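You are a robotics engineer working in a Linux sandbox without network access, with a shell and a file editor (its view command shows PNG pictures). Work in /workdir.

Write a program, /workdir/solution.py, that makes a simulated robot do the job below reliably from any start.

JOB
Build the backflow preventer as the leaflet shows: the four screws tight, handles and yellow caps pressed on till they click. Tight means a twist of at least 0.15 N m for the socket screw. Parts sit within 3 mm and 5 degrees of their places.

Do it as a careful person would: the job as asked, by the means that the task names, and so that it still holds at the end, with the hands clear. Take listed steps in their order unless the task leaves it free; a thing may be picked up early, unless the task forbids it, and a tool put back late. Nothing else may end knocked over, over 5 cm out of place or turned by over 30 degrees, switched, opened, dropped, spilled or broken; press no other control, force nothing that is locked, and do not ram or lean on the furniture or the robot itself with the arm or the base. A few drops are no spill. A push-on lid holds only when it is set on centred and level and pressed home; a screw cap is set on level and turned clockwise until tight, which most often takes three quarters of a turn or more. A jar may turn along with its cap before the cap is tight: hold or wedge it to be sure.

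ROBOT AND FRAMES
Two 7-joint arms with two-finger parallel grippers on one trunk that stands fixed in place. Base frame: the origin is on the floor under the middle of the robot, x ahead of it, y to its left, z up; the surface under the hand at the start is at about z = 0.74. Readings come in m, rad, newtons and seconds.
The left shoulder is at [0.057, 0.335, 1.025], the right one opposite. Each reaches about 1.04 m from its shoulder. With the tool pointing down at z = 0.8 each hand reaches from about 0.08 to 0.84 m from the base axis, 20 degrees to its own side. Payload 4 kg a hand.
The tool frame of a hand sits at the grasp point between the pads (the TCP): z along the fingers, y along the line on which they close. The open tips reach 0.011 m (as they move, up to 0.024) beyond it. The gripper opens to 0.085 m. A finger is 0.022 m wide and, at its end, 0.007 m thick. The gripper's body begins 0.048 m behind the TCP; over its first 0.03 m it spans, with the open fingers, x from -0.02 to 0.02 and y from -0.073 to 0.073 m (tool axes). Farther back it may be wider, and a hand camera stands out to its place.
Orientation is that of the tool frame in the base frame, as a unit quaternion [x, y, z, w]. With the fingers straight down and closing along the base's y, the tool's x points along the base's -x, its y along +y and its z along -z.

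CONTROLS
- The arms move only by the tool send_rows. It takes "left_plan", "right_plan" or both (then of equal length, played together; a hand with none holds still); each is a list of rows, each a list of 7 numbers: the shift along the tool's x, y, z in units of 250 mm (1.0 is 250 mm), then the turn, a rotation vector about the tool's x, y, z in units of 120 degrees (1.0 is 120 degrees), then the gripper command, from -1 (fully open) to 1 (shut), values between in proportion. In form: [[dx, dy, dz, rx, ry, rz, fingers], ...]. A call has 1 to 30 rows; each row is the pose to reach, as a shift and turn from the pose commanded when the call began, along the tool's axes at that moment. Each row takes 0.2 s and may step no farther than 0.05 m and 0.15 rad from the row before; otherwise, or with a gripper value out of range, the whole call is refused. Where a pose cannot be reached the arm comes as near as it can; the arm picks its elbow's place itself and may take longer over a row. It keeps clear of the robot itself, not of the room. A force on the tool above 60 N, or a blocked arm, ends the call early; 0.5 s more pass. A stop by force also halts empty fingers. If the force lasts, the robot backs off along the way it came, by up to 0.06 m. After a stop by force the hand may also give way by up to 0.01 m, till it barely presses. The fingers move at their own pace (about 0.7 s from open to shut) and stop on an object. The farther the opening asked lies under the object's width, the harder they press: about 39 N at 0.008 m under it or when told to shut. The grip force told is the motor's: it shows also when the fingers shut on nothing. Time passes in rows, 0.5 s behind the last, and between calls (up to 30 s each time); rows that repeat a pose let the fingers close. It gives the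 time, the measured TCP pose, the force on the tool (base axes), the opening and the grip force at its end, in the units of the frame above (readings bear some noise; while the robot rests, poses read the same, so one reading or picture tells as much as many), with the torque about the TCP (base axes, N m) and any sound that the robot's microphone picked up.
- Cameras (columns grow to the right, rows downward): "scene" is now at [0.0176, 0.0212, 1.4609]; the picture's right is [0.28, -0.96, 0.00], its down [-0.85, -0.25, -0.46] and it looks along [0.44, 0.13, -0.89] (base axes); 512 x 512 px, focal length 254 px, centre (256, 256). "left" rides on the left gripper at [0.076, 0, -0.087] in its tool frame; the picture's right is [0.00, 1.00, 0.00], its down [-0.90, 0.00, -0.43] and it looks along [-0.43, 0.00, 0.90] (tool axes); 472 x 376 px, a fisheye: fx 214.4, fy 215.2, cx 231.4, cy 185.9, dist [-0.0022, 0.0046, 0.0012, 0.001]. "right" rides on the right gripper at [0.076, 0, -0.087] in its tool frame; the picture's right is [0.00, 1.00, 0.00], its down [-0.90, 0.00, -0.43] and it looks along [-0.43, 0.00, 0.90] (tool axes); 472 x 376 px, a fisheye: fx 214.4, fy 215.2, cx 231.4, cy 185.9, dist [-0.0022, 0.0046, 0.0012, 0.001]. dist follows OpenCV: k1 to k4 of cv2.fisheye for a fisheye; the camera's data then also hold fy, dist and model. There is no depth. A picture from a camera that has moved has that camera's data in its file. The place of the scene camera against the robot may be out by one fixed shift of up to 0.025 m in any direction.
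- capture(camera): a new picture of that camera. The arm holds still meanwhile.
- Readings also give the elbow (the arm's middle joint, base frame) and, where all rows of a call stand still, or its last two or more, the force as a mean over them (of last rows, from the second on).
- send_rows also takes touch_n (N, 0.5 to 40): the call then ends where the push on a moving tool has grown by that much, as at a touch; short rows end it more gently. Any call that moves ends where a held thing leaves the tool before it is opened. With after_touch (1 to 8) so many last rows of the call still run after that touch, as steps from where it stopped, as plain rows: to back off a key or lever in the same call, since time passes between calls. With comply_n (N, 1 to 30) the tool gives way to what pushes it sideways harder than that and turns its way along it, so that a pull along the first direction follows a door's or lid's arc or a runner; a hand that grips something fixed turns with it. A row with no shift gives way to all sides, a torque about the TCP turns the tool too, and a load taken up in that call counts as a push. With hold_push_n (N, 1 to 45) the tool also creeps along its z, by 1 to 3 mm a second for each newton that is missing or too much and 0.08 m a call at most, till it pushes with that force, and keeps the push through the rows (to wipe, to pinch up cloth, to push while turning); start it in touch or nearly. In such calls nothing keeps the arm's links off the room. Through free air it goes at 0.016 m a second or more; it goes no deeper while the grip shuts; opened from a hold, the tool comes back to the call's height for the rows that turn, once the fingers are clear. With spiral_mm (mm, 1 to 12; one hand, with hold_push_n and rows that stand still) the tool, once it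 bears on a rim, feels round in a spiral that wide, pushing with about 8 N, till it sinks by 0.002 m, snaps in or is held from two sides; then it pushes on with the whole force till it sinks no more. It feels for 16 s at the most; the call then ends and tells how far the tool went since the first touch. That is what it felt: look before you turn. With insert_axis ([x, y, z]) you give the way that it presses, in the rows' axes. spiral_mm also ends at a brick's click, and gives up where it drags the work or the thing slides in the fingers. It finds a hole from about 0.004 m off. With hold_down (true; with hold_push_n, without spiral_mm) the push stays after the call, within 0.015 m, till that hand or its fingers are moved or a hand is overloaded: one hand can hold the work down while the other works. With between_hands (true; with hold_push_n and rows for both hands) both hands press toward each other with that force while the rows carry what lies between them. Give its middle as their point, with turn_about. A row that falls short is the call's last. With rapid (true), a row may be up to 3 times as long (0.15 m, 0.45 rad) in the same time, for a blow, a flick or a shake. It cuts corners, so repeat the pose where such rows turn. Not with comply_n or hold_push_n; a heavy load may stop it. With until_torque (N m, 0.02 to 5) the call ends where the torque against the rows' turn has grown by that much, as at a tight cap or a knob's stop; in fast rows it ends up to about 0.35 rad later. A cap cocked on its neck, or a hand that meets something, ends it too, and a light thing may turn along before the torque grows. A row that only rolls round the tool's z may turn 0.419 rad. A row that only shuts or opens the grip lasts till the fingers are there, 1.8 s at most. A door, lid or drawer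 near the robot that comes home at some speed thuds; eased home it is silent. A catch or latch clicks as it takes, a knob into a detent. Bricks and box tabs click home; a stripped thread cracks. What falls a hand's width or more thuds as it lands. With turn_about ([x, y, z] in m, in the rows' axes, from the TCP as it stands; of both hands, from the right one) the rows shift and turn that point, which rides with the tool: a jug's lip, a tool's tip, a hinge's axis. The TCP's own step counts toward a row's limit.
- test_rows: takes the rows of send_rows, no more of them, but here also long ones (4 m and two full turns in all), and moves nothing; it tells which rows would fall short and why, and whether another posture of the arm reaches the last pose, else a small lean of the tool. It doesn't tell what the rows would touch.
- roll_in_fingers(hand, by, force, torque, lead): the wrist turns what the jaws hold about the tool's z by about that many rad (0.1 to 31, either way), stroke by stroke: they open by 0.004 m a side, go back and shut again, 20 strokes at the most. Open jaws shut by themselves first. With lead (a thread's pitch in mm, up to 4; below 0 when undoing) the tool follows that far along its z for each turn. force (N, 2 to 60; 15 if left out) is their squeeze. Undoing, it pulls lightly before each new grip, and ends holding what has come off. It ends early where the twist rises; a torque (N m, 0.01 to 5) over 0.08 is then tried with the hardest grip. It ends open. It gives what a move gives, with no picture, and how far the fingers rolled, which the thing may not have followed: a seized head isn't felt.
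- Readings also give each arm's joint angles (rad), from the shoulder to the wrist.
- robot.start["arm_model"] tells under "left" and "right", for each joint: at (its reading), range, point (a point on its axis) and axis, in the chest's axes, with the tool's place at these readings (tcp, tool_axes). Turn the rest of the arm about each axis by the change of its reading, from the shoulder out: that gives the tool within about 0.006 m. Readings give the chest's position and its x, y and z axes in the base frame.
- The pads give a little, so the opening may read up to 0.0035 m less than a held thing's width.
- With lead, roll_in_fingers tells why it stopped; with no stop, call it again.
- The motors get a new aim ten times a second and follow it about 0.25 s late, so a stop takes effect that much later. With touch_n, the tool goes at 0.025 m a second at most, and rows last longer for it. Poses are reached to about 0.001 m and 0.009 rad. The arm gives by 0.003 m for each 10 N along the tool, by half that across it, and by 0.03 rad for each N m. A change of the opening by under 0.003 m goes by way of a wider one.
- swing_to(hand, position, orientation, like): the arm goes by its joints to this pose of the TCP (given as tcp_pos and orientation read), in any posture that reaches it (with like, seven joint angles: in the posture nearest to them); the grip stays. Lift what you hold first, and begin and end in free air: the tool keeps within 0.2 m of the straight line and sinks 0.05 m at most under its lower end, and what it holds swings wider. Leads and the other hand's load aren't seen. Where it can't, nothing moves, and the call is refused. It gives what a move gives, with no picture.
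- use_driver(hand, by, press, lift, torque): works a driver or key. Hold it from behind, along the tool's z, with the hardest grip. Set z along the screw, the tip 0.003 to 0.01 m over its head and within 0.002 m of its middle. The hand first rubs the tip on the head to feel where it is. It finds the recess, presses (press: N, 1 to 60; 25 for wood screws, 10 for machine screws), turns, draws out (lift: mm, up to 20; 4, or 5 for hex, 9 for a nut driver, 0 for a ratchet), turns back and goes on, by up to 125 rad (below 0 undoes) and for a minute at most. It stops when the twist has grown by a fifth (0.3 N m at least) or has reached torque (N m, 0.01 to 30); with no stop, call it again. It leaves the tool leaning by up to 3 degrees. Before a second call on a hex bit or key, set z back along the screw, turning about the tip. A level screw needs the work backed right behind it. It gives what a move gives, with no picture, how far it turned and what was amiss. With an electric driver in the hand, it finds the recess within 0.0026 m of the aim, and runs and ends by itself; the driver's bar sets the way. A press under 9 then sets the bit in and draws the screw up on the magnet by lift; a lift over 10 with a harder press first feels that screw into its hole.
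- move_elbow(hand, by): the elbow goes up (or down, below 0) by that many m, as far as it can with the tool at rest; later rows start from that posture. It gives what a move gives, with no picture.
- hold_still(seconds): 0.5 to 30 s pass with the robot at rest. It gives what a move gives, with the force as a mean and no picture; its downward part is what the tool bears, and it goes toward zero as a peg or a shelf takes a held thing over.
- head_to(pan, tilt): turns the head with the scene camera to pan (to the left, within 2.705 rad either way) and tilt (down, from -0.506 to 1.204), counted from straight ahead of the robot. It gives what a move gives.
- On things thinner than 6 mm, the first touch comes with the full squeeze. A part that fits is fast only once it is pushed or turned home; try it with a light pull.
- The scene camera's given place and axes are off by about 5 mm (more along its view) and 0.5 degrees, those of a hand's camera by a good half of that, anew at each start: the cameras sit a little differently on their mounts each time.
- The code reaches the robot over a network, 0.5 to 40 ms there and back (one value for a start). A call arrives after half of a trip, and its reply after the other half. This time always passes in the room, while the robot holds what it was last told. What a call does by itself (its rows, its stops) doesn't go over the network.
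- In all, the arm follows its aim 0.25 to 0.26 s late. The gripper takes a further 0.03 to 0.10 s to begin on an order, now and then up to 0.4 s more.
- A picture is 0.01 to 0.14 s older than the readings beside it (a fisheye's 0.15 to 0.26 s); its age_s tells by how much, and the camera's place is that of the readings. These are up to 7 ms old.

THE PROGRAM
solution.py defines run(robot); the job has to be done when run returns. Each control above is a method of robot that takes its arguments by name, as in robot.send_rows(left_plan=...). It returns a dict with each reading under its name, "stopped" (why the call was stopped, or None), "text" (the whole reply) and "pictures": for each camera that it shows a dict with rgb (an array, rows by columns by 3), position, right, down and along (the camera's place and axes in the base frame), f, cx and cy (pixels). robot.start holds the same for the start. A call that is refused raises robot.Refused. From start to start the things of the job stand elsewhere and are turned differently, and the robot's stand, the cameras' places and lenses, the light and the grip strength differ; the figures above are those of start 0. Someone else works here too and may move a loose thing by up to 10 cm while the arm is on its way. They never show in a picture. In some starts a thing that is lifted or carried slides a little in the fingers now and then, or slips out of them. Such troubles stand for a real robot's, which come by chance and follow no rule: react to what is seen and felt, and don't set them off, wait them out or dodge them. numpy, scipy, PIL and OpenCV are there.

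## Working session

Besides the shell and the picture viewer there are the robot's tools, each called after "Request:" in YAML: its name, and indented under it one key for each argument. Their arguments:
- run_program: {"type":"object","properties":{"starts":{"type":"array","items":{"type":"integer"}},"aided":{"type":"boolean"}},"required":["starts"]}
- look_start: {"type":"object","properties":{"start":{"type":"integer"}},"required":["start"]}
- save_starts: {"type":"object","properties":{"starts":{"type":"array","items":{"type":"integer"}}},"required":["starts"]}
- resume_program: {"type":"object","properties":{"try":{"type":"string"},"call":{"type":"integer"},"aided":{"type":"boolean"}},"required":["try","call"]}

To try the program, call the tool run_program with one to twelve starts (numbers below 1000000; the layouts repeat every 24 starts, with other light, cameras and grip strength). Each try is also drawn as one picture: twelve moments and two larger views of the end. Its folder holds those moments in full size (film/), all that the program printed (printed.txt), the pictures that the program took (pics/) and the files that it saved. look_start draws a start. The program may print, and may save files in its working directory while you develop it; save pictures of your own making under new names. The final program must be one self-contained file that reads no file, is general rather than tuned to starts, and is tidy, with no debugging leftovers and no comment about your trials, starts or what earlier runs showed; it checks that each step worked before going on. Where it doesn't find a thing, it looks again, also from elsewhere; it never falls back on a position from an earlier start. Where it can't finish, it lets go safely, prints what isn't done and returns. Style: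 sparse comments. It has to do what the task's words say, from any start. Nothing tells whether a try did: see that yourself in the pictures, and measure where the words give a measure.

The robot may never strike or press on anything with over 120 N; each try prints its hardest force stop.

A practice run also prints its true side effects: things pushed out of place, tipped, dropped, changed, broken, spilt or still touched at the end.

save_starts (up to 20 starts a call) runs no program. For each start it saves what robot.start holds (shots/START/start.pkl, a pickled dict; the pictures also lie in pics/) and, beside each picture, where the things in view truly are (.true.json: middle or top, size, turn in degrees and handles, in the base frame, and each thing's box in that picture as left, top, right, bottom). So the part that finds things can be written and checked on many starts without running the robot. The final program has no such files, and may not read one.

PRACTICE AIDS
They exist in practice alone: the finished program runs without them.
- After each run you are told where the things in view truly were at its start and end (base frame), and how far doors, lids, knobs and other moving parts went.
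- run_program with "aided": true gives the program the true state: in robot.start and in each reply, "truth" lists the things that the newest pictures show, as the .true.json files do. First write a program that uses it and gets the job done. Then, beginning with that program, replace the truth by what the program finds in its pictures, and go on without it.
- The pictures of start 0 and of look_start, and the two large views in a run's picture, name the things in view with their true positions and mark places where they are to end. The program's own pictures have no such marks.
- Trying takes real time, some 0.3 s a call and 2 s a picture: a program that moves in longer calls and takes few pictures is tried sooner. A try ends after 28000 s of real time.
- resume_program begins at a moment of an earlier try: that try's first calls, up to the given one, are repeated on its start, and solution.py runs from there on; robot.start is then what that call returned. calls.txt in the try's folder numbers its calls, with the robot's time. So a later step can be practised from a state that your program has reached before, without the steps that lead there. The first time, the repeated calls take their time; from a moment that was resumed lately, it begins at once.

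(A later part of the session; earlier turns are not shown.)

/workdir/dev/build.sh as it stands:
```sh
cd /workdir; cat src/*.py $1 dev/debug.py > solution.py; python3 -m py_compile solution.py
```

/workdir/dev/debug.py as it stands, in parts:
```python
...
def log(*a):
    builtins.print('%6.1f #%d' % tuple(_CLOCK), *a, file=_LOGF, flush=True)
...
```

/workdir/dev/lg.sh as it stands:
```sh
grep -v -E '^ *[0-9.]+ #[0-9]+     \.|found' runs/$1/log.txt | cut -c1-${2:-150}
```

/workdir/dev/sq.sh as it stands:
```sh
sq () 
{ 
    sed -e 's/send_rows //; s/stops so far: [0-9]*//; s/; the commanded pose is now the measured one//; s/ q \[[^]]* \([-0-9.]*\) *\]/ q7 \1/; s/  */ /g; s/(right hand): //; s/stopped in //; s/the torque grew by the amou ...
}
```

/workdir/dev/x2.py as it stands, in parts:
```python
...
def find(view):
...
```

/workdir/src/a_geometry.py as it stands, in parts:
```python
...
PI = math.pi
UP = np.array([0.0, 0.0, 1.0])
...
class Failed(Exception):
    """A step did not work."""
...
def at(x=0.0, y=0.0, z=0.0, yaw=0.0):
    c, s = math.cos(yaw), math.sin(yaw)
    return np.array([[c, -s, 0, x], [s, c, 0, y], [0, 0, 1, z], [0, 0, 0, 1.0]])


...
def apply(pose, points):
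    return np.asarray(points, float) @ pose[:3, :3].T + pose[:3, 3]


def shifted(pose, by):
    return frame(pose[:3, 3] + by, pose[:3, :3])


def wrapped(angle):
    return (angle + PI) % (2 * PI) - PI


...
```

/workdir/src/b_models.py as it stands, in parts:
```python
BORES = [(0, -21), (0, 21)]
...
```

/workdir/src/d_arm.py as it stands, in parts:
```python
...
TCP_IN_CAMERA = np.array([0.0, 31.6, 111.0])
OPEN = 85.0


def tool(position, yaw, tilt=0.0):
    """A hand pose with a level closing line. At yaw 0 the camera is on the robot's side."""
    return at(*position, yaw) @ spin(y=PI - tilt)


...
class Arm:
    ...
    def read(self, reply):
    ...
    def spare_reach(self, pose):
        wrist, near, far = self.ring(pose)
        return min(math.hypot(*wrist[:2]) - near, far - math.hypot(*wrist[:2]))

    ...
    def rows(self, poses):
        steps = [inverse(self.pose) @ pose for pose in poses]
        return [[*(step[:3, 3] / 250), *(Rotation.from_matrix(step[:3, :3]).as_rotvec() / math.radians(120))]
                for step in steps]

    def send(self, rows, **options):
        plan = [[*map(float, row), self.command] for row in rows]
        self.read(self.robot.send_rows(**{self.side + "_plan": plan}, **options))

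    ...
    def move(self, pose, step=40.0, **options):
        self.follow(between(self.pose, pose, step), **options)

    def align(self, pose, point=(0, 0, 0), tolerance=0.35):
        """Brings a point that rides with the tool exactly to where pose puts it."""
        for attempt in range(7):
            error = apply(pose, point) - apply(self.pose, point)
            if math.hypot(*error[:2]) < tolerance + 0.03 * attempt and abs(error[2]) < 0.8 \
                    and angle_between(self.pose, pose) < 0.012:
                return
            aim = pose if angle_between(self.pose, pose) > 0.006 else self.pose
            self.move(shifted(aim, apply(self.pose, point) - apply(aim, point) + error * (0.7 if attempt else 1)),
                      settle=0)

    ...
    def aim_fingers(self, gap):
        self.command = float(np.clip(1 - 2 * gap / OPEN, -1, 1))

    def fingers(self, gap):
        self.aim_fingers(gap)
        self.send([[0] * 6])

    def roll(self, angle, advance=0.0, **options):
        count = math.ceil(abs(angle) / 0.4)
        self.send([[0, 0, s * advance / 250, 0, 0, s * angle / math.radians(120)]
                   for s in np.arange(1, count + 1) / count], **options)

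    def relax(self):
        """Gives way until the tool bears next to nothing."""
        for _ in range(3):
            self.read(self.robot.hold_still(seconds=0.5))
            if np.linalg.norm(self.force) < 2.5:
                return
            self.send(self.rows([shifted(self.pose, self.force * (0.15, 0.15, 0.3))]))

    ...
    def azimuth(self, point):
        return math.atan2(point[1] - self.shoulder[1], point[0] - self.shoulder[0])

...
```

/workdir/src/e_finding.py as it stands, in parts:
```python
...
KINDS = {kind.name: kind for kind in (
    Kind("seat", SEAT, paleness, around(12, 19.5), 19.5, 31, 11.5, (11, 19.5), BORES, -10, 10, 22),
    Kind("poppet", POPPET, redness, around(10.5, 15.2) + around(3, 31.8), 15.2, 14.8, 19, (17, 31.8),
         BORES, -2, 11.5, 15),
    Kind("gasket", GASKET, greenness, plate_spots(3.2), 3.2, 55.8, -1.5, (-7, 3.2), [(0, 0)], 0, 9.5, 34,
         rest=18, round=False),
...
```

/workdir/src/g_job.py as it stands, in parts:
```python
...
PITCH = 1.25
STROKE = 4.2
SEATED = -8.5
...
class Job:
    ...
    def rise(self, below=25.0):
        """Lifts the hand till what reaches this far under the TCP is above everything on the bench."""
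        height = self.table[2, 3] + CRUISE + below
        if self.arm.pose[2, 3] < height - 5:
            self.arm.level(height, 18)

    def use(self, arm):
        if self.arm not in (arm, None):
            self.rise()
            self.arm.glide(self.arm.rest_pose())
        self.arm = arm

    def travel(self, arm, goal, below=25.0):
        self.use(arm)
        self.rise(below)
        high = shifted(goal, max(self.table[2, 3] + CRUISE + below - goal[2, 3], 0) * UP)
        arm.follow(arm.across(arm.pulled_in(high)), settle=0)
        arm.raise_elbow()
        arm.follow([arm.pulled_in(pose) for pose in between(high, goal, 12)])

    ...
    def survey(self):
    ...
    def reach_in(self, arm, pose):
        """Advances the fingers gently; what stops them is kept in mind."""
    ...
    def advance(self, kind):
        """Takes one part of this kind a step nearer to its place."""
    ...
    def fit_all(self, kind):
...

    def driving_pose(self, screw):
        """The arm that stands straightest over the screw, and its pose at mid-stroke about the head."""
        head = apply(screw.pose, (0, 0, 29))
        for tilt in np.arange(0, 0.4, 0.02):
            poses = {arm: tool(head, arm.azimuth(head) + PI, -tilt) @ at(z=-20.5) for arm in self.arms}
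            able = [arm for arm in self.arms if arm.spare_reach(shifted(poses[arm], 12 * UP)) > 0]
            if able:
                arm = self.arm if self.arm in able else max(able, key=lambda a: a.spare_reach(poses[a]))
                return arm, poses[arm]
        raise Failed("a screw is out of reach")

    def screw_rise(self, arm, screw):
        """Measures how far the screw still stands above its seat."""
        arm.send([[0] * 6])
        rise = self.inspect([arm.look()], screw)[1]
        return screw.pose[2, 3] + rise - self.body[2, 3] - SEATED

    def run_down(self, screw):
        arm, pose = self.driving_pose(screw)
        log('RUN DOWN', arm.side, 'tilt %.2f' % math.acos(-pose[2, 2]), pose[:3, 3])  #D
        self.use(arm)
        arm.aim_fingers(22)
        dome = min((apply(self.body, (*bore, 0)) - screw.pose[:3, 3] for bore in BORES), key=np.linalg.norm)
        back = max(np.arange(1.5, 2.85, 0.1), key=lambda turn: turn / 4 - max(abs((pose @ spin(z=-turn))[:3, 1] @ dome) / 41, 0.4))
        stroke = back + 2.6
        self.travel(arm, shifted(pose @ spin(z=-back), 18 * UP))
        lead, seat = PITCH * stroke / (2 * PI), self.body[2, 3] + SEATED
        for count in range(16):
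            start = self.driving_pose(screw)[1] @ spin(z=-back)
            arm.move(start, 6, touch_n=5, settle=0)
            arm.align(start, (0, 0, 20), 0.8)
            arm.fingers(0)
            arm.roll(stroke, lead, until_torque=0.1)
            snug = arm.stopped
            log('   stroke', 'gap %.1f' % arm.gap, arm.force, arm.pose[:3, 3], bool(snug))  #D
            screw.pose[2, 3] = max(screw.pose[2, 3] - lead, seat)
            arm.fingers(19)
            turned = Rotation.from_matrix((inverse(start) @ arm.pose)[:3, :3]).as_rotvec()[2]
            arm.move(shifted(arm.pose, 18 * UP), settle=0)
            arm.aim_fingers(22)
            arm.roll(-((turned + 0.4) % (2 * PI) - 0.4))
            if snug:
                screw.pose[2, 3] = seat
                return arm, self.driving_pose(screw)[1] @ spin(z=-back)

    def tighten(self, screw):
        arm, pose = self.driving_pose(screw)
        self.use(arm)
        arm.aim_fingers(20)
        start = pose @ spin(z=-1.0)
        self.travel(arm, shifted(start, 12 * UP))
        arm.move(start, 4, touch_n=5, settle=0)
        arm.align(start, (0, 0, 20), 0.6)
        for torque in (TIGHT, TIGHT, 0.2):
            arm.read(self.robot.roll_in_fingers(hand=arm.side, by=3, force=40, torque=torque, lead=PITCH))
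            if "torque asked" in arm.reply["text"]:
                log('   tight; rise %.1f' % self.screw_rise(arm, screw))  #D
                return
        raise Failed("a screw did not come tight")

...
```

Request:
run_program:
  starts: [1,9,2]

```text
start 1: the program crashed; ended at 249 s after 137 calls; force stops 0; side effects: bf screw2 is still touched; picture: runs/022_start1/film.png
truly, at the start (base frame, m): check seat middle [0.407, 0.187, 0.75], turned 128.0 degrees; check poppet middle [0.428, 0.126, 0.756], turned 15.0 degrees; check seat middle [0.303, -0.075, 0.75], turned -61.0 degrees; check poppet middle [0.341, 0.207, 0.756], turned -20.0 degrees; cover gasket middle [0.432, 0.298, 0.759], turned -103.0 degrees; domed cover middle [0.307, 0.333, 0.756], turned -58.0 degrees; socket screw middle [0.38, -0.102, 0.756], turned -109.0 degrees; socket screw middle [0.312, 0.036, 0.756], turned -33.0 degrees; socket screw middle [0.38, 0.134, 0.756], turned 35.0 degrees; wing handle middle [0.314, -0.15, 0.749], turned -9.0 degrees; wing handle middle [0.409, 0.022, 0.749], turned 21.0 degrees; test cap middle [0.304, 0.135, 0.748], turned 57.0 degrees; test cap middle [0.362, -0.03, 0.748], turned -84.0 degrees; test cap middle [0.496, 0.134, 0.748], turned -154.0 degrees; tee hex key middle [0.539, 0.314, 0.808], turned 4.0 degrees; screw block middle [0.43, -0.095, 0.753], turned -90.0 degrees
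truly, at the end (base frame, m): check seat middle [0.407, 0.187, 0.75], turned 128.0 degrees; check poppet middle [0.428, 0.126, 0.756], turned 15.0 degrees; check seat middle [0.303, -0.075, 0.75], turned -61.0 degrees; check poppet middle [0.341, 0.207, 0.756], turned -20.0 degrees; cover gasket middle [0.55, 0.092, 0.801], turned -93.0 degrees; domed cover middle [0.543, 0.086, 0.819], turned -90.0 degrees; socket screw middle [0.38, -0.102, 0.756], turned -109.0 degrees; socket screw middle [0.596, 0.102, 0.756], turned -89.0 degrees; socket screw middle [0.527, 0.03, 0.819], turned -51.0 degrees; socket screw middle [0.38, 0.134, 0.756], turned 35.0 degrees; wing handle middle [0.314, -0.15, 0.749], turned -9.0 degrees; wing handle middle [0.409, 0.022, 0.749], turned 21.0 degrees; test cap middle [0.304, 0.135, 0.748], turned 57.0 degrees; test cap middle [0.362, -0.03, 0.748], turned -84.0 degrees; test cap middle [0.496, 0.134, 0.748], turned -154.0 degrees; screw block middle [0.43, -0.095, 0.753], turned -90.0 degrees
Traceback (most recent call last):
  File "solution.py", line 1463, in run
    try: _run(Spy(robot))
         ~~~~^^^^^^^^^^^^
  File "solution.py", line 1402, in run
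    job.advance(KINDS['screw'])
    ~~~~~~~~~~~^^^^^^^^^^^^^^^^
  File "solution.py", line 1283, in advance
    self.insert(place)
    ~~~~~~~~~~~^^^^^^^
  File "solution.py", line 1240, in insert
    raise Failed(f"the {kind.name} does not go in")
<run_path>.Failed: the screw does not go in

start 9: the program crashed; ended at 644 s after 448 calls; force stops 0; side effects: bf cover is still touched; picture: runs/022_start9/film.png
truly, at the start (base frame, m): check seat middle [0.562, 0.032, 0.75], turned 158.0 degrees; check poppet middle [0.427, -0.074, 0.756], turned 167.0 degrees; check seat middle [0.363, -0.195, 0.75], turned -128.0 degrees; check poppet middle [0.643, -0.015, 0.756], turned 46.0 degrees; cover gasket middle [0.471, 0.141, 0.759], turned -91.0 degrees; domed cover middle [0.375, 0.156, 0.756], turned -100.0 degrees; socket screw middle [0.481, -0.06, 0.756], turned 149.0 degrees; socket screw middle [0.404, 0.004, 0.756], turned 151.0 degrees; socket screw middle [0.486, 0.044, 0.756], turned -95.0 degrees; socket screw middle [0.438, 0.045, 0.756], turned -75.0 degrees; wing handle middle [0.354, -0.292, 0.749], turned -178.0 degrees; wing handle middle [0.425, -0.285, 0.749], turned 84.0 degrees; test cap middle [0.374, -0.05, 0.748], turned -159.0 degrees; test cap middle [0.559, -0.075, 0.748], turned 64.0 degrees; test cap middle [0.46, 0.002, 0.748], turned -64.0 degrees; tee hex key middle [0.589, 0.174, 0.808], turned -17.0 degrees
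truly, at the end (base frame, m): check seat middle [0.562, 0.032, 0.75], turned 158.0 degrees; check poppet middle [0.427, -0.074, 0.756], turned 167.0 degrees; check seat middle [0.363, -0.195, 0.75], turned -128.0 degrees; check poppet middle [0.643, -0.015, 0.756], turned 46.0 degrees; cover gasket middle [0.596, -0.06, 0.801], turned -90.0 degrees; domed cover middle [0.595, -0.06, 0.819], turned -89.0 degrees; socket screw middle [0.613, -0.002, 0.808], turned 154.0 degrees; socket screw middle [0.404, 0.004, 0.756], turned 151.0 degrees; socket screw middle [0.577, -0.118, 0.815], turned -98.0 degrees; socket screw middle [0.438, 0.045, 0.756], turned -75.0 degrees; wing handle middle [0.354, -0.292, 0.749], turned -178.0 degrees; wing handle middle [0.425, -0.285, 0.749], turned 84.0 degrees; test cap middle [0.374, -0.05, 0.748], turned -159.0 degrees; test cap middle [0.559, -0.075, 0.748], turned 64.0 degrees; test cap middle [0.46, 0.002, 0.748], turned -64.0 degrees; screw block middle [0.48, -0.245, 0.753], turned -90.0 degrees
Traceback (most recent call last):
  File "solution.py", line 1463, in run
    try: _run(Spy(robot))
         ~~~~^^^^^^^^^^^^
  File "solution.py", line 1412, in run
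    grab(); log('X free %.3f' % tz())
    ~~~~^^
  File "solution.py", line 1408, in grab
    arm.move(shifted(start, dz * UP), 6, touch_n=5, settle=0); arm.align(shifted(start, dz * UP), (0, 0, 20), 0.6)
                                                               ~~~~~~~~~^^^^^^^^^^^^^^^^^^^^^^^^^^^^^^^^^^^^^^^^^^
  File "solution.py", line 495, in align
    self.move(shifted(aim, apply(self.pose, point) - apply(aim, point) + error * (0.7 if attempt else 1)),
    ~~~~~~~~~^^^^^^^^^^^^^^^^^^^^^^^^^^^^^^^^^^^^^^^^^^^^^^^^^^^^^^^^^^^^^^^^^^^^^^^^^^^^^^^^^^^^^^^^^^^^^
  File "solution.py", line 485, in move
    self.follow(between(self.pose, pose, step), **options)
    ~~~~~~~~~~~^^^^^^^^^^^^^^^^^^^^^^^^^^^^^^^^^^^^^^^^^^^
  File "solution.py", line 478, in follow
    raise Failed(f"the {self.side} arm was stopped: {self.stopped}")
<run_path>.Failed: the right arm was stopped: stopped in row 1 (right hand): the held thing left the tool; the commanded pose is now the measured one

start 2: the program crashed; ended at 723 s after 483 calls; force stops 0; side effects: none; picture: runs/022_start2/film.png
truly, at the start (base frame, m): check seat middle [0.544, -0.141, 0.75], turned 0.0 degrees; check poppet middle [0.647, 0.094, 0.756], turned -47.0 degrees; check seat middle [0.7, -0.245, 0.75], turned -115.0 degrees; check poppet middle [0.682, -0.058, 0.756], turned 82.0 degrees; cover gasket middle [0.63, 0.224, 0.759], turned -101.0 degrees; domed cover middle [0.513, 0.191, 0.756], turned -106.0 degrees; socket screw middle [0.709, 0.116, 0.756], turned -25.0 degrees; socket screw middle [0.558, -0.056, 0.756], turned -142.0 degrees; wing handle middle [0.576, 0.013, 0.749], turned 4.0 degrees; wing handle middle [0.57, -0.239, 0.749], turned -133.0 degrees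; test cap middle [0.499, -0.285, 0.748], turned -8.0 degrees; test cap middle [0.498, -0.201, 0.748], turned -79.0 degrees; test cap middle [0.706, 0.012, 0.748], turned 85.0 degrees; yellow drip tube middle [0.563, -0.334, 0.744]; red drip tube middle [0.563, -0.426, 0.744]; screw block middle [0.63, -0.195, 0.753], turned -90.0 degrees
truly, at the end (base frame, m): check seat middle [0.544, -0.141, 0.75], turned 0.0 degrees; check poppet middle [0.647, 0.094, 0.756], turned -47.0 degrees; check seat middle [0.7, -0.245, 0.75], turned -115.0 degrees; check poppet middle [0.682, -0.058, 0.756], turned 82.0 degrees; cover gasket middle [0.745, -0.009, 0.801], turned -90.0 degrees; domed cover middle [0.746, -0.011, 0.819], turned -90.0 degrees; socket screw middle [0.727, -0.068, 0.813], turned 178.0 degrees; socket screw middle [0.788, -0.067, 0.756], turned -116.0 degrees; socket screw middle [0.727, 0.048, 0.808], turned -162.0 degrees; wing handle middle [0.576, 0.013, 0.749], turned 4.0 degrees; wing handle middle [0.57, -0.239, 0.749], turned -133.0 degrees; test cap middle [0.499, -0.285, 0.748], turned -8.0 degrees; test cap middle [0.498, -0.201, 0.748], turned -79.0 degrees; screw block middle [0.63, -0.195, 0.753], turned -90.0 degrees; backflow leaflet middle [0.972, -0.018, 0.873], turned -85.0 degrees; yellow plug middle [0.662, -0.31, 0.747], turned -90.0 degrees
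Traceback (most recent call last):
  File "solution.py", line 1463, in run
    try: _run(Spy(robot))
         ~~~~^^^^^^^^^^^^
  File "solution.py", line 1404, in run
    arm, start = job.run_down(screw)
                 ~~~~~~~~~~~~^^^^^^^
  File "solution.py", line 1353, in run_down
    arm.move(shifted(arm.pose, 18 * UP), settle=0)
    ~~~~~~~~^^^^^^^^^^^^^^^^^^^^^^^^^^^^^^^^^^^^^^
  File "solution.py", line 485, in move
    self.follow(between(self.pose, pose, step), **options)
    ~~~~~~~~~~~^^^^^^^^^^^^^^^^^^^^^^^^^^^^^^^^^^^^^^^^^^^
  File "solution.py", line 482, in follow
    raise Failed(f"the {self.side} arm fell short")
<run_path>.Failed: the right arm fell short
```

```bash
cd /workdir; . dev/sq.sh; for s in 9 2; do bash dev/lg.sh 022_start$s 170 | grep -E "RUN|stroke|X " | sed 's/  */ /g'; done; tail -32 runs/022_start9/log.txt | head -9 | sq; grep -E '#[0-9]+ ' runs/022_start2/log.txt | tail -9 | head -8 | sq
```

```text
 224.1 #117 RUN DOWN right tilt 0.00 [613.29 -1.94 848.5 ]
 241.3 #124 stroke gap 13.0 [-4.2 -1.2 -0.6] [613.4 -1.7 846.5] False
 255.7 #130 stroke gap 12.8 [-0.6 2.3 0.3] [613.4 -1.2 846.6] False
 273.9 #139 stroke gap 12.9 [-0.5 1.9 -0.1] [613.2 -1.7 844.8] False
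 289.0 #146 stroke gap 12.8 [-2.9 0.4 0.3] [613.3 -1.6 844.2] False
 305.0 #154 stroke gap 13.2 [-1.9 -0.2 0.4] [613.5 -1.4 843.1] False
 319.3 #160 stroke gap 12.7 [ 0.5 -1.7 -0.5] [613.1 -1.6 842.3] False
 334.7 #167 stroke gap 12.7 [-0.2 -0.2 0.6] [613.2 -1.3 841.2] True
 350.1 #179 X free 0.007
 375.3 #206 X dz 0 gap 13.1 grip 27.1 [ 28. 40. 10. -12. 62.]
 414.4 #243 X ut [(0.12, True, np.float64(0.007)), (0.15, True, np.float64(0.06)), (0.18, True, np.float64(0.007)), (0.21, False, np.float64(0.0))]
 443.0 #273 X dz -2 gap 12.6 grip 26.8 [28. 55. 55. 48. 12.]
 486.5 #314 X ut [(0.12, True, np.float64(0.003)), (0.15, True, np.float64(-0.013)), (0.18, True, np.float64(-0.07)), (0.21, False, np.float64(0.053))]
 516.0 #345 X dz 2 gap 13.2 grip 26.7 [ 92. 142. 92. 42. 15.]
 565.8 #394 X ut [(0.12, True, np.float64(-0.043)), (0.15, True, np.float64(-0.007)), (0.18, True, np.float64(0.07)), (0.21, True, np.float64(0.117)), (0.24, True, np.flo
 601.4 #417 RUN DOWN right tilt 0.00 [ 577.22 -117.92 848.5 ]
 618.4 #424 stroke gap 11.5 [0.3 2.3 2.7] [ 577.2 -117.8 848.9] False
 634.6 #437 stroke gap 12.7 [ 0.5 1.4 -0.1] [ 578.1 -119.6 841.1] True
 grab(); log('X free %.3f' % tz())
 224.4 #114 RUN DOWN left tilt 0.06 [725.88 48.64 848.46]
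 245.6 #125 stroke gap 13.0 [ 0.5 2.2 -0.1] [726. 48.8 847. ] False
 263.5 #134 stroke gap 12.7 [ 1.1 2.8 -0.3] [725.5 48.7 845.7] False
 280.6 #142 stroke gap 12.6 [-1.3 -3.1 0.4] [725.7 48.9 844.9] False
 297.5 #149 stroke gap 12.9 [2.4 1.9 0. ] [726.4 48.8 843.9] False
 314.4 #157 stroke gap 12.8 [ 1.9 3. -0.7] [726.5 48.8 842.7] False
 331.2 #164 stroke gap 12.9 [-2.8 -1. 0. ] [725.9 48.6 841.7] False
 348.2 #171 stroke gap 13.5 [-0.2 0.5 0.6] [725.9 49. 842.2] False
 360.1 #178 stroke gap 13.3 [1.3 0.2 1.2] [726.1 48.5 841.4] True
 372.8 #192 X free 0.008
 398.8 #219 X dz 0 gap 12.9 grip 41.1 [25. 32. 75. 70. 80.]
 445.8 #262 X ut [(0.12, True, np.float64(0.007)), (0.15, True, np.float64(0.007)), (0.18, True, np.float64(-0.02)), (0.21, True, np.float64(-0.003)), (0.24, False, np.fl
 473.6 #290 X dz -2 gap 12.8 grip 41.1 [ 48. 62. 38. 125. 175.]
 518.6 #331 X ut [(0.12, True, np.float64(0.023)), (0.15, True, np.float64(-0.033)), (0.18, True, np.float64(0.003)), (0.21, True, np.float64(0.01)), (0.24, False, np.flo
 547.0 #360 X dz 2 gap 12.5 grip 41.3 [ -25. -70. -108. 240. 183.]
 612.5 #418 X ut [(0.12, True, np.float64(-0.093)), (0.15, True, np.float64(-0.023)), (0.18, True, np.float64(0.04)), (0.21, True, np.float64(0.063)), (0.24, True, np.flo
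 656.4 #446 RUN DOWN right tilt 0.04 [726.14 -68.14 848.48]
 680.8 #458 stroke gap 12.7 [-4. 1.9 1.9] [727.5 -66.3 847.2] False
 699.7 #468 stroke gap 12.8 [-2.6 -3.1 4.6] [726.4 -67.6 845.4] False
 720.9 #481 stroke gap 13.1 [ 0.2 -2.5 18.9] [726.7 -67. 845.5] False
 636.3 #439 . r 1 [ 578.7 -118.4 859.2] gap 19.8 grip 0.0 F [-0.3, 1.6, -0.4] T [0.0, 0.02, 0.02] q7 1.46 
 637.7 #440 . r 3 [ 578.7 -119.5 859. ] gap 22.4 grip 0.1 F [-0.4, -0.3, 0.4] T [-0.01, 0.0, 0.01] q7 2.12 
 639.0 #441 . r 4 {'touch_n': 5} [ 578.2 -118.5 851.3] gap 22.4 grip 0.1 F [-0.3, -0.8, 0.4] T [0.02, -0.02, -0.03] q7 2.13 row 4 the force on the tool changed by as much
 639.7 #442 . r 1 [ 577.9 -118.6 850.8] gap 22.0 grip 0.1 F [-2.1, -3.5, 13.5] T [0.24, -0.05, 0.03] q7 2.11 
 640.4 #443 . r 1 [ 577.9 -118.3 850.8] gap 22.0 grip 0.0 F [-2.7, -5.2, 24.6] T [0.52, -0.1, 0.02] q7 2.12 
 641.2 #444 . r 1 [ 577.9 -117.5 850.6] gap 22.0 grip 0.0 F [-7.5, -7.2, 36.5] T [0.73, -0.05, -0.02] q7 2.12 
 642.0 #445 . r 1 [ 575.1 -117.1 833.4] gap 23.2 grip 2.8 F [-5.2, -4.0, 20.0] T [0.23, -0.07, 0.03] q7 2.11 
 642.7 #446 . r 1 [ 574.9 -116.8 833.4] gap 23.2 grip 0.3 F [-4.1, -1.7, 11.9] T [-0.06, -0.14, 0.15] q7 
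 643.4 #447 . r 1 [ 575.3 -117.9 833.6] gap 22.4 grip 0.0 F [-5.4, -1.0, 5.9] T [0.0, -0.01, 0.09] q7 2.12 
 712.8 #477 . r 1 [726.9 -68.2 850.5] gap 21.7 grip 0.1 F [-4.8, -5.1, 18.6] T [0.3, -0.05, 0.11] q7 2.61 
 713.5 #478 . r 1 [726.8 -68. 850.5] gap 21.1 grip 0.0 F [-6.9, -5.9, 20.8] T [0.4, -0.02, 0.06] q7 2.61 
 714.3 #479 . r 1 [726.7 -68. 850.4] gap 21.6 grip 0.1 F [-6.8, -6.3, 22.5] T [0.41, -0.05, 0.07] q7 
 715.2 #480 . r 1 [727.2 -67.7 847.8] gap 13.1 grip 40.8 F [-2.0, -2.9, 20.6] T [-0.06, 0.04, -0.03] q7 
 720.9 #481 . r 14 {'ut': 0.1} [726.7 -67. 845.5] gap 13.1 grip 40.5 F [0.2, -2.5, 18.9] T [-0.03, -0.01, -0.02] q7 -2.41 
 720.9 #481 stroke gap 13.1 [ 0.2 -2.5 18.9] [726.7 -67. 845.5] False
 722.3 #482 . r 1 [726.8 -67. 845.5] gap 18.7 grip 0.0 F [0.3, 0.2, -0.1] T [0.01, 0.01, -0.03] q7 -2.41 
 723.0 #483 . r 1 [725. -67.2 845.3] gap 18.7 grip 0.1 F [-0.2, -0.2, 0.3] T [-0.04, -0.01, -0.01] q7 -2.42 
```

```bash
cd /workdir; python3 - <<'E'
p='src/d_arm.py'; s=open(p).read()
s=s.replace('''        """Brings a point that rides with the tool exactly to where pose puts it."""
        for attempt in range(7):
''','''        """Brings a point that rides with the tool exactly to where pose puts it."""
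        for attempt in range(7):
            if np.linalg.norm(self.force) > 8:
                raise Failed(f"something is in the {self.side} hand's way")
''')
s=s.replace('''        plan = [[*map(float, row), self.command] for row in rows]
''','''        plan = [[*map(float, row), self.command][:7] for row in rows]
''')
s=s.replace('''        self.command = float(np.clip(1 - 2 * gap / OPEN, -1, 1))
''','''        self.command = float(np.clip(1 - 2 * gap / OPEN, -1, 1))
''')
a=s.index('    def roll(self, angle'); b=s.index('    def relax(self)')
s=s[:a]+'''    def roll(self, angle, **options):
        count = math.ceil(abs(angle) / 0.4)
        self.send([[0, 0, 0, 0, 0, s * angle / TURN_UNIT] for s in np.arange(1, count + 1) / count], **options)

    def ratchet(self, count, stroke, lead):
        """Shuts the fingers, rolls clockwise, opens them as they were and rolls back, count times."""
        rows, shares = [], np.linspace(0, 1, 5)
        for k in range(count):
            rows += [[0, 0, (k + s) * lead / 250, 0, 0, s * stroke / TURN_UNIT, 1] for s in shares]
            rows += [[0, 0, (k + 1) * lead / 250, 0, 0, s * stroke / TURN_UNIT] for s in shares[::-1]]
        self.send(rows)

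'''+s[b:]
s=s.replace('/ math.radians(120))]','/ TURN_UNIT)]').replace('OPEN = 85.0\n','OPEN = 85.0\nTURN_UNIT = math.radians(120)\n')
open(p,'w').write(s)

p='src/g_job.py'; s=open(p).read()
a=s.index('    def driving_pose(self, screw):'); b=s.index('    def screw_rise(')
s=s[:a]+'''    def driving_pose(self, screw):
        """The arm that stands straightest over the screw, and its pose at the start of a stroke beside the dome."""
        head = apply(screw.pose, (0, 0, 29))
        dome = min((apply(self.body, (*bore, 0)) - head for bore in BORES), key=np.linalg.norm)
        for tilt in np.arange(0, 0.4, 0.02):
            poses = {}
            for arm in self.arms:
                ahead = arm.azimuth(head) + PI
                roll = wrapped(2 * (ahead - math.atan2(dome[1], dome[0]))) / 2
                poses[arm] = tool(head, ahead, -tilt) @ at(z=-20.5, yaw=roll - STROKE / 2)
            able = [arm for arm in self.arms if arm.spare_reach(shifted(poses[arm], 20 * UP)) > 0]
            if able:
                arm = self.arm if self.arm in able else max(able, key=lambda a: a.spare_reach(poses[a]))
                return arm, poses[arm]
        raise Failed("a screw is out of reach")

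'''+s[b:]
s=s.replace('STROKE = 4.2','STROKE = 1.35')
a=s.index('    def run_down(self, screw):'); b=s.index('    def tighten(self, screw):')
s=s[:a]+'''    def run_down(self, screw):
        arm, start = self.driving_pose(screw)
        log('RUN DOWN', arm.side, 'tilt %.2f' % math.acos(-start[2, 2]), start[:3, 3])  #D
        self.use(arm)
        arm.aim_fingers(19)
        self.travel(arm, shifted(start, 20 * UP))
        self.reach_in(arm, start)
        lead, seat = PITCH * STROKE / (2 * PI), self.body[2, 3] + SEATED
        for count in range(14):
            arm.align(start, (0, 0, 20), 0.8)
            arm.ratchet(3, STROKE, lead * (screw.pose[2, 3] > seat + 0.4))
            drop = min(3 * lead, screw.pose[2, 3] - seat)
            screw.pose[2, 3] -= drop
            start = shifted(start, -drop * UP)
            log('   strokes', arm.force, arm.pose[:3, 3], self.true_screw(arm, screw))  #D
            if count >= 7:
                arm.fingers(0)
                arm.roll(STROKE, until_torque=0.1)
                snug = arm.stopped
                arm.fingers(19)
                arm.move(start, settle=0)
                if snug:
                    return arm, start

'''+s[b:]
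open(p,'w').write(s)
E
cat >> dev/debug.py <<'E'
def _true_screw(self, arm, screw):
    rep = self.robot.capture(camera=arm.side)
    for t in rep.get('truth', ()):
        if t['name'] == 'socket screw' and np.linalg.norm(np.array(t['centre'][:2]) * 1000 - screw.pose[:2, 3]) < 8:
            return t['yaw'], t['centre'][2]
Job.true_screw = _true_screw
E
cat > dev/x4.py <<'E'
def run(robot):
    job = Job(robot); job.survey()
    for k in ('seat', 'gasket', 'cover'): job.fit_all(KINDS[k])
    for n in range(2):
      try:
        job.advance(KINDS['screw'])
        screw = job.fitted[-1]
        arm, start = job.run_down(screw)
        S = arm.side
        def grab():
            arm.fingers(19); arm.move(start, settle=0); arm.align(start, (0, 0, 20), 0.6)
        def rif(force, torque, by=1.2):
            grab(); q = arm.joints[6]; t0 = arm.reply['time']
            arm.read(robot.roll_in_fingers(hand=S, by=by, force=force, torque=torque, lead=1.25))
            t = arm.reply['text']; log('X rif', force, torque, t[t.find('fingers rolled') + 8:].replace('\n', ' ')[:90], '%.2f %.0fs' % (arm.joints[6] - q, arm.reply['time'] - t0), job.true_screw(arm, screw))
            return 'torque asked' in t
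        def own(t):
            grab(); arm.fingers(0); q = arm.joints[6]; arm.roll(STROKE, until_torque=t); st = bool(arm.stopped)
            log('X own', t, st, '%.2f' % (arm.joints[6] - q), 'gap %.1f' % arm.gap, arm.reply[S + '_grip_force'], arm.reply[S + '_ft_torque'][2], job.true_screw(arm, screw))
            return st
        def owns():
            for t in (0.1, 0.14, 0.17, 0.2, 0.23, 0.26, 0.3, 0.35):
                if not own(t) and not own(t): break
        def rifs():
            for t in (0.16, 0.19, 0.22, 0.25, 0.3, 0.35):
                if not rif(60, t) and not rif(60, t): break
        for f in (owns, rifs)[::1 - 2 * n]: f()
        grab(); job.rise()
      except Failed as e: log('X failed', e); job.rise()
E
bash dev/build.sh dev/x4.py
```

```text
(no output)
```

Request:
run_program:
  starts: [1,9,2]
  aided: true

```text
start 1: the program ran to its end; ended at 697 s after 348 calls; force stops 0; side effects: none; picture: runs/023_start1/film.png
truly, at the start (base frame, m): check seat middle [0.407, 0.187, 0.75], turned 128.0 degrees; check poppet middle [0.428, 0.126, 0.756], turned 15.0 degrees; check seat middle [0.303, -0.075, 0.75], turned -61.0 degrees; check poppet middle [0.341, 0.207, 0.756], turned -20.0 degrees; cover gasket middle [0.432, 0.298, 0.759], turned -103.0 degrees; domed cover middle [0.307, 0.333, 0.756], turned -58.0 degrees; socket screw middle [0.38, -0.102, 0.756], turned -109.0 degrees; socket screw middle [0.312, 0.036, 0.756], turned -33.0 degrees; socket screw middle [0.38, 0.134, 0.756], turned 35.0 degrees; wing handle middle [0.314, -0.15, 0.749], turned -9.0 degrees; wing handle middle [0.409, 0.022, 0.749], turned 21.0 degrees; test cap middle [0.304, 0.135, 0.748], turned 57.0 degrees; test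 cap middle [0.362, -0.03, 0.748], turned -84.0 degrees; test cap middle [0.496, 0.134, 0.748], turned -154.0 degrees; tee hex key middle [0.539, 0.314, 0.808], turned 4.0 degrees; screw block middle [0.43, -0.095, 0.753], turned -90.0 degrees
truly, at the end (base frame, m): check seat middle [0.545, 0.111, 0.8], turned 113.0 degrees; check poppet middle [0.428, 0.126, 0.756], turned 15.0 degrees; check seat middle [0.545, 0.069, 0.8], turned -46.0 degrees; check poppet middle [0.341, 0.207, 0.756], turned -20.0 degrees; cover gasket middle [0.545, 0.09, 0.801], turned -91.0 degrees; domed cover middle [0.545, 0.09, 0.819], turned -90.0 degrees; socket screw middle [0.38, -0.102, 0.756], turned -109.0 degrees; socket screw middle [0.596, 0.102, 0.756], turned -89.0 degrees; socket screw middle [0.527, 0.032, 0.808], turned -44.0 degrees; socket screw middle [0.527, 0.148, 0.808], turned 70.0 degrees; wing handle middle [0.314, -0.15, 0.749], turned -9.0 degrees; wing handle middle [0.409, 0.022, 0.749], turned 21.0 degrees; test cap middle [0.304, 0.135, 0.748], turned 57.0 degrees; test cap middle [0.362, -0.03, 0.748], turned -84.0 degrees; test cap middle [0.496, 0.134, 0.748], turned -154.0 degrees; tee hex key middle [0.539, 0.314, 0.808], turned 4.0 degrees

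start 9: the program ran to its end; ended at 750 s after 383 calls; force stops 0; side effects: none; picture: runs/023_start9/film.png
truly, at the start (base frame, m): check seat middle [0.562, 0.032, 0.75], turned 158.0 degrees; check poppet middle [0.427, -0.074, 0.756], turned 167.0 degrees; check seat middle [0.363, -0.195, 0.75], turned -128.0 degrees; check poppet middle [0.643, -0.015, 0.756], turned 46.0 degrees; cover gasket middle [0.471, 0.141, 0.759], turned -91.0 degrees; domed cover middle [0.375, 0.156, 0.756], turned -100.0 degrees; socket screw middle [0.481, -0.06, 0.756], turned 149.0 degrees; socket screw middle [0.404, 0.004, 0.756], turned 151.0 degrees; socket screw middle [0.486, 0.044, 0.756], turned -95.0 degrees; socket screw middle [0.438, 0.045, 0.756], turned -75.0 degrees; wing handle middle [0.354, -0.292, 0.749], turned -178.0 degrees; wing handle middle [0.425, -0.285, 0.749], turned 84.0 degrees; test cap middle [0.374, -0.05, 0.748], turned -159.0 degrees; test cap middle [0.559, -0.075, 0.748], turned 64.0 degrees; test cap middle [0.46, 0.002, 0.748], turned -64.0 degrees; tee hex key middle [0.589, 0.174, 0.808], turned -17.0 degrees
truly, at the end (base frame, m): check seat middle [0.595, -0.039, 0.8], turned 68.0 degrees; check poppet middle [0.427, -0.074, 0.756], turned 167.0 degrees; check seat middle [0.595, -0.081, 0.8], turned -98.0 degrees; check poppet middle [0.643, -0.015, 0.756], turned 46.0 degrees; cover gasket middle [0.595, -0.059, 0.801], turned -90.0 degrees; domed cover middle [0.595, -0.06, 0.819], turned -89.0 degrees; socket screw middle [0.613, -0.002, 0.808], turned 133.0 degrees; socket screw middle [0.404, 0.004, 0.756], turned 151.0 degrees; socket screw middle [0.486, 0.044, 0.756], turned -95.0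 degrees; socket screw middle [0.577, -0.118, 0.808], turned -74.0 degrees; wing handle middle [0.354, -0.292, 0.749], turned -178.0 degrees; wing handle middle [0.425, -0.285, 0.749], turned 84.0 degrees; test cap middle [0.374, -0.05, 0.748], turned -159.0 degrees; test cap middle [0.559, -0.075, 0.748], turned 64.0 degrees; test cap middle [0.46, 0.002, 0.748], turned -64.0 degrees; screw block middle [0.48, -0.245, 0.753], turned -90.0 degrees

start 2: the program ran to its end; ended at 955 s after 470 calls; force stops 0; side effects: none; picture: runs/023_start2/film.png
truly, at the start (base frame, m): check seat middle [0.544, -0.141, 0.75], turned 0.0 degrees; check poppet middle [0.647, 0.094, 0.756], turned -47.0 degrees; check seat middle [0.7, -0.245, 0.75], turned -115.0 degrees; check poppet middle [0.682, -0.058, 0.756], turned 82.0 degrees; cover gasket middle [0.63, 0.224, 0.759], turned -101.0 degrees; domed cover middle [0.513, 0.191, 0.756], turned -106.0 degrees; socket screw middle [0.709, 0.116, 0.756], turned -25.0 degrees; socket screw middle [0.558, -0.056, 0.756], turned -142.0 degrees; wing handle middle [0.576, 0.013, 0.749], turned 4.0 degrees; wing handle middle [0.57, -0.239, 0.749], turned -133.0 degrees; test cap middle [0.499, -0.285, 0.748], turned -8.0 degrees; test cap middle [0.498, -0.201, 0.748], turned -79.0 degrees; test cap middle [0.706, 0.012, 0.748], turned 85.0 degrees; yellow drip tube middle [0.563, -0.334, 0.744]; red drip tube middle [0.563, -0.426, 0.744]; screw block middle [0.63, -0.195, 0.753], turned -90.0 degrees
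truly, at the end (base frame, m): check poppet middle [0.647, 0.094, 0.756], turned -47.0 degrees; check poppet middle [0.682, -0.058, 0.756], turned 82.0 degrees; cover gasket middle [0.744, -0.009, 0.801], turned -90.0 degrees; domed cover middle [0.745, -0.01, 0.819], turned -90.0 degrees; socket screw middle [0.709, 0.116, 0.756], turned -25.0 degrees; socket screw middle [0.727, -0.068, 0.808], turned 7.0 degrees; socket screw middle [0.788, -0.067, 0.756], turned -116.0 degrees; socket screw middle [0.727, 0.048, 0.808], turned -173.0 degrees; wing handle middle [0.576, 0.013, 0.749], turned 4.0 degrees; wing handle middle [0.57, -0.239, 0.749], turned -133.0 degrees; test cap middle [0.499, -0.285, 0.748], turned -8.0 degrees; test cap middle [0.498, -0.201, 0.748], turned -79.0 degrees; test cap middle [0.706, 0.012, 0.748], turned 85.0 degrees; screw block middle [0.63, -0.195, 0.753], turned -90.0 degrees; backflow leaflet middle [0.972, -0.018, 0.873], turned -85.0 degrees; tee hex key middle [0.758, 0.228, 0.808], turned 11.0 degrees
```

```bash
cd /workdir; for s in 1 9 2; do echo == $s; bash dev/lg.sh 023_start$s 170 | grep -E "RUN|stroke|X " | sed 's/  */ /g; s/#[0-9]* //; s/stopped: the twist at the wrist//; s/rose to the torque asked for/REACHED/' | awk -v s=$s '/strokes \[/{n++; if(s!=1 && n%4!=1 || s==1 && n>11 && n%4!=1) next} {print}'; done
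```

```text
== 1
 290.5 RUN DOWN right tilt 0.00 [526.71 32.36 848.5 ]
 306.2 strokes [-0.4 1.7 -0.1] [525.7 32.2 848.3] (95.0, 0.815)
 315.9 strokes [ 0.4 -0.3 -0.2] [526.7 32.7 846.4] (-118.0, 0.814)
 325.1 strokes [ 0.2 -0.8 -1.2] [526.6 31.3 846.1] (28.0, 0.814)
 335.5 strokes [ 0.6 -0.4 0. ] [527. 32.1 845.3] (175.0, 0.813)
 345.2 strokes [ 0.1 0.4 -0.7] [526.9 32.1 844. ] (-34.0, 0.812)
 354.7 strokes [-0.3 -0.6 0.5] [527.4 31.5 843.1] (109.0, 0.811)
 365.4 strokes [-0.4 0.2 -0.7] [526.9 31.7 843.3] (-102.0, 0.811)
 374.6 strokes [ 1.2 -0.4 0.6] [527.5 32.1 841.1] (37.0, 0.81)
 390.7 strokes [-0.8 0.3 -0.5] [526.7 33.2 841.5] (102.0, 0.809)
 407.5 strokes [-0.2 0.2 -1.1] [526.7 32. 841.4] (-32.0, 0.808)
 414.7 X own 0.1 True -0.04 gap 12.8 21.5 -0.05 (-36.0, 0.808)
 419.3 X own 0.14 False -0.93 gap 13.3 21.4 -0.01 (-37.0, 0.808)
 426.2 X own 0.14 True -0.13 gap 12.9 21.7 0.04 (-37.0, 0.808)
 432.1 X own 0.17 False -1.27 gap 13.4 22.3 0.07 (-39.0, 0.808)
 441.1 X own 0.17 False -1.28 gap 13.2 21.8 0.07 (-41.0, 0.808)
 454.0 X rif 60 0.16 rolled: 1.204 strokes: 2 -1.47 9s (-43.0, 0.808)
 476.2 X rif 60 0.16 rolled: 1.204 strokes: 2 -1.21 16s (-44.0, 0.808)
 512.8 RUN DOWN right tilt 0.00 [526.74 148.36 848.5 ]
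 530.1 strokes [0.6 0.9 0.6] [526.4 148.8 848.3] (-158.0, 0.815)
 550.7 strokes [-0.6 -0.1 -0.1] [527.4 147.8 845.3] (125.0, 0.814)
 592.3 strokes [-0.3 0. 0.5] [527.9 148.5 843.1] (-30.0, 0.81)
 654.3 X rif 60 0.16 rolled: 1.204 strokes: 2 -1.22 9s (73.0, 0.808)
 667.5 X rif 60 0.16 rolled: 1.204 strokes: 2 -1.15 8s (71.0, 0.808)
 675.2 X own 0.1 True -0.07 gap 13.0 21.4 -0.01 (71.0, 0.808)
 678.7 X own 0.14 True -0.14 gap 12.4 21.7 0.01 (71.0, 0.808)
 683.6 X own 0.17 False -0.98 gap 13.3 21.6 0.05 (71.0, 0.808)
 691.5 X own 0.17 False -1.22 gap 13.0 21.8 0.09 (70.0, 0.808)
== 9
 288.2 RUN DOWN right tilt 0.00 [613.15 -1.84 848.5 ]
 305.1 strokes [ 0.3 -0.7 0.9] [613.8 -2.7 847.9] (-75.0, 0.815)
 347.9 strokes [-0.1 0.3 -0.4] [613.5 -0.5 844.1] (146.0, 0.812)
 396.2 strokes [-0.8 0.2 -0.3] [612.6 -1.6 840.8] (-86.0, 0.809)
 421.5 X own 0.1 True -0.05 gap 13.4 26.6 0.0 (162.0, 0.808)
 424.9 X own 0.14 True -0.04 gap 13.4 26.9 -0.02 (163.0, 0.808)
 430.1 X own 0.17 True -0.72 gap 12.8 26.8 -0.07 (149.0, 0.808)
 436.4 X own 0.2 True -0.09 gap 12.9 26.5 0.02 (147.0, 0.808)
 443.5 X own 0.23 False -1.26 gap 13.4 27.2 0.11 (140.0, 0.808)
 451.2 X own 0.23 False -1.26 gap 12.7 27.1 0.08 (138.0, 0.808)
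 471.2 X rif 60 0.16 rolled: 1.204 strokes: 3 -1.47 16s (135.0, 0.808)
 485.2 X rif 60 0.16 rolled: 1.204 strokes: 2 -1.21 9s (133.0, 0.808)
 520.6 RUN DOWN right tilt 0.00 [ 577. -117.8 848.5]
 559.7 strokes [-0.7 -0.4 -0.1] [ 576.6 -119.1 845.6] (-14.0, 0.814)
 601.3 strokes [-0.3 0.6 0.7] [ 576.9 -118.5 842.3] (-141.0, 0.811)
 664.3 X rif 60 0.16 rolled: 0.367 strokes: 2  REACHED -0.44 14s (-62.0, 0.808)
 684.1 X rif 60 0.19 rolled: 1.204 strokes: 2 -0.81 17s (-70.0, 0.808)
 704.8 X rif 60 0.19 rolled: 1.204 strokes: 2 -0.83 18s (-74.0, 0.808)
 712.5 X own 0.1 True -0.03 gap 12.7 26.0 -0.07 (-72.0, 0.808)
 718.1 X own 0.14 True -0.11 gap 13.1 26.5 -0.05 (-72.0, 0.808)
 721.8 X own 0.17 True -0.12 gap 12.8 26.7 -0.01 (-72.0, 0.808)
 728.5 X own 0.2 True -0.44 gap 12.8 26.3 0.01 (-73.0, 0.808)
 734.2 X own 0.23 False -0.86 gap 12.6 26.7 -0.03 (-73.0, 0.808)
 743.9 X own 0.23 False -1.24 gap 12.9 26.9 0.07 (-74.0, 0.808)
== 2
 303.3 RUN DOWN left tilt 0.06 [725.58 48.73 848.46]
 321.8 strokes [-0.3 0.2 -0.5] [726.3 48.6 849.6] (-5.0, 0.815)
 367.1 strokes [-0.3 -0.1 0. ] [724.7 49.4 844.7] (-162.0, 0.812)
 421.6 strokes [-0.1 0. -0.8] [726.2 47.6 841.4] (-33.0, 0.809)
 430.4 X own 0.1 True 0.67 gap 13.0 40.5 -0.02 (-89.0, 0.808)
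 436.6 X own 0.14 True 0.50 gap 13.3 40.9 0.01 (-119.0, 0.808)
 441.7 X own 0.17 True 0.48 gap 12.9 40.4 -0.02 (-132.0, 0.808)
 448.9 X own 0.2 True 0.38 gap 13.2 40.3 -0.06 (-133.0, 0.808)
 454.1 X own 0.23 True 0.65 gap 12.9 40.6 -0.07 (-141.0, 0.808)
 462.3 X own 0.26 True 0.72 gap 12.6 41.1 -0.07 (-141.0, 0.808)
 473.1 X own 0.3 False 1.31 gap 13.2 41.0 0.11 (-154.0, 0.808)
 485.0 X own 0.3 False 1.32 gap 13.0 40.3 0.01 (-156.0, 0.808)
 505.5 X rif 60 0.16 rolled: 0.82 strokes: 2  REACHED 0.86 15s (-160.0, 0.808)
 521.0 X rif 60 0.19 rolled: 0.017 strokes: 2  REACHED 0.04 12s (-161.0, 0.808)
 538.5 X rif 60 0.22 rolled: 1.204 strokes: 3 1.29 16s (-164.0, 0.808)
 557.9 X rif 60 0.22 rolled: 0.209 strokes: 2  REACHED 0.22 13s (-167.0, 0.808)
 571.7 X rif 60 0.25 rolled: 0.035 strokes: 2  REACHED 0.09 12s (-167.0, 0.808)
 582.9 X rif 60 0.3 rolled: 1.204 strokes: 2 1.19 8s (-171.0, 0.808)
 597.3 X rif 60 0.3 rolled: 1.204 strokes: 2 1.16 8s (-174.0, 0.808)
 639.4 RUN DOWN right tilt 0.04 [725.97 -68.05 848.48]
 697.2 strokes [ 0.6 -0.1 1. ] [725.8 -69. 845.4] (-161.0, 0.813)
 747.8 strokes [ 0.1 -0.1 0.4] [726.3 -67.3 842.5] (30.0, 0.81)
 789.1 X rif 60 0.16 rolled: 0.035 strokes: 2  REACHED -0.22 13s (13.0, 0.808)
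 806.5 X rif 60 0.19 rolled: 0.035 strokes: 2  REACHED -0.06 12s (12.0, 0.808)
 821.8 X rif 60 0.22 rolled: 0.017 strokes: 2  REACHED -0.23 12s (12.0, 0.808)
 836.3 X rif 60 0.25 rolled: 0.035 strokes: 2  REACHED -0.30 13s (12.0, 0.808)
 846.3 X rif 60 0.3 rolled: 1.204 strokes: 2 -1.25 8s (10.0, 0.808)
 865.2 X rif 60 0.3 rolled: 1.047 strokes: 3  REACHED -1.15 16s (9.0, 0.808)
 885.4 X rif 60 0.35 rolled: 1.204 strokes: 3 -1.15 16s (8.0, 0.808)
 902.6 X rif 60 0.35 rolled: 1.187 strokes: 2 -1.13 14s (8.0, 0.808)
 911.5 X own 0.1 True -0.02 gap 12.3 40.7 -0.21 (8.0, 0.808)
 916.5 X own 0.14 True -0.07 gap 12.3 41.2 -0.01 (8.0, 0.808)
 920.0 X own 0.17 True -0.08 gap 11.5 41.1 0.03 (8.0, 0.808)
 924.9 X own 0.2 True -0.10 gap 11.8 40.8 0.06 (8.0, 0.808)
 929.2 X own 0.23 True -0.11 gap 11.6 40.7 0.08 (8.0, 0.808)
 934.4 X own 0.26 True -0.12 gap 11.9 40.2 0.12 (8.0, 0.808)
 939.9 X own 0.3 True -0.15 gap 12.0 40.4 0.14 (8.0, 0.808)
 949.4 X own 0.35 True -1.16 gap 12.1 40.6 0.16 (7.0, 0.808)
```

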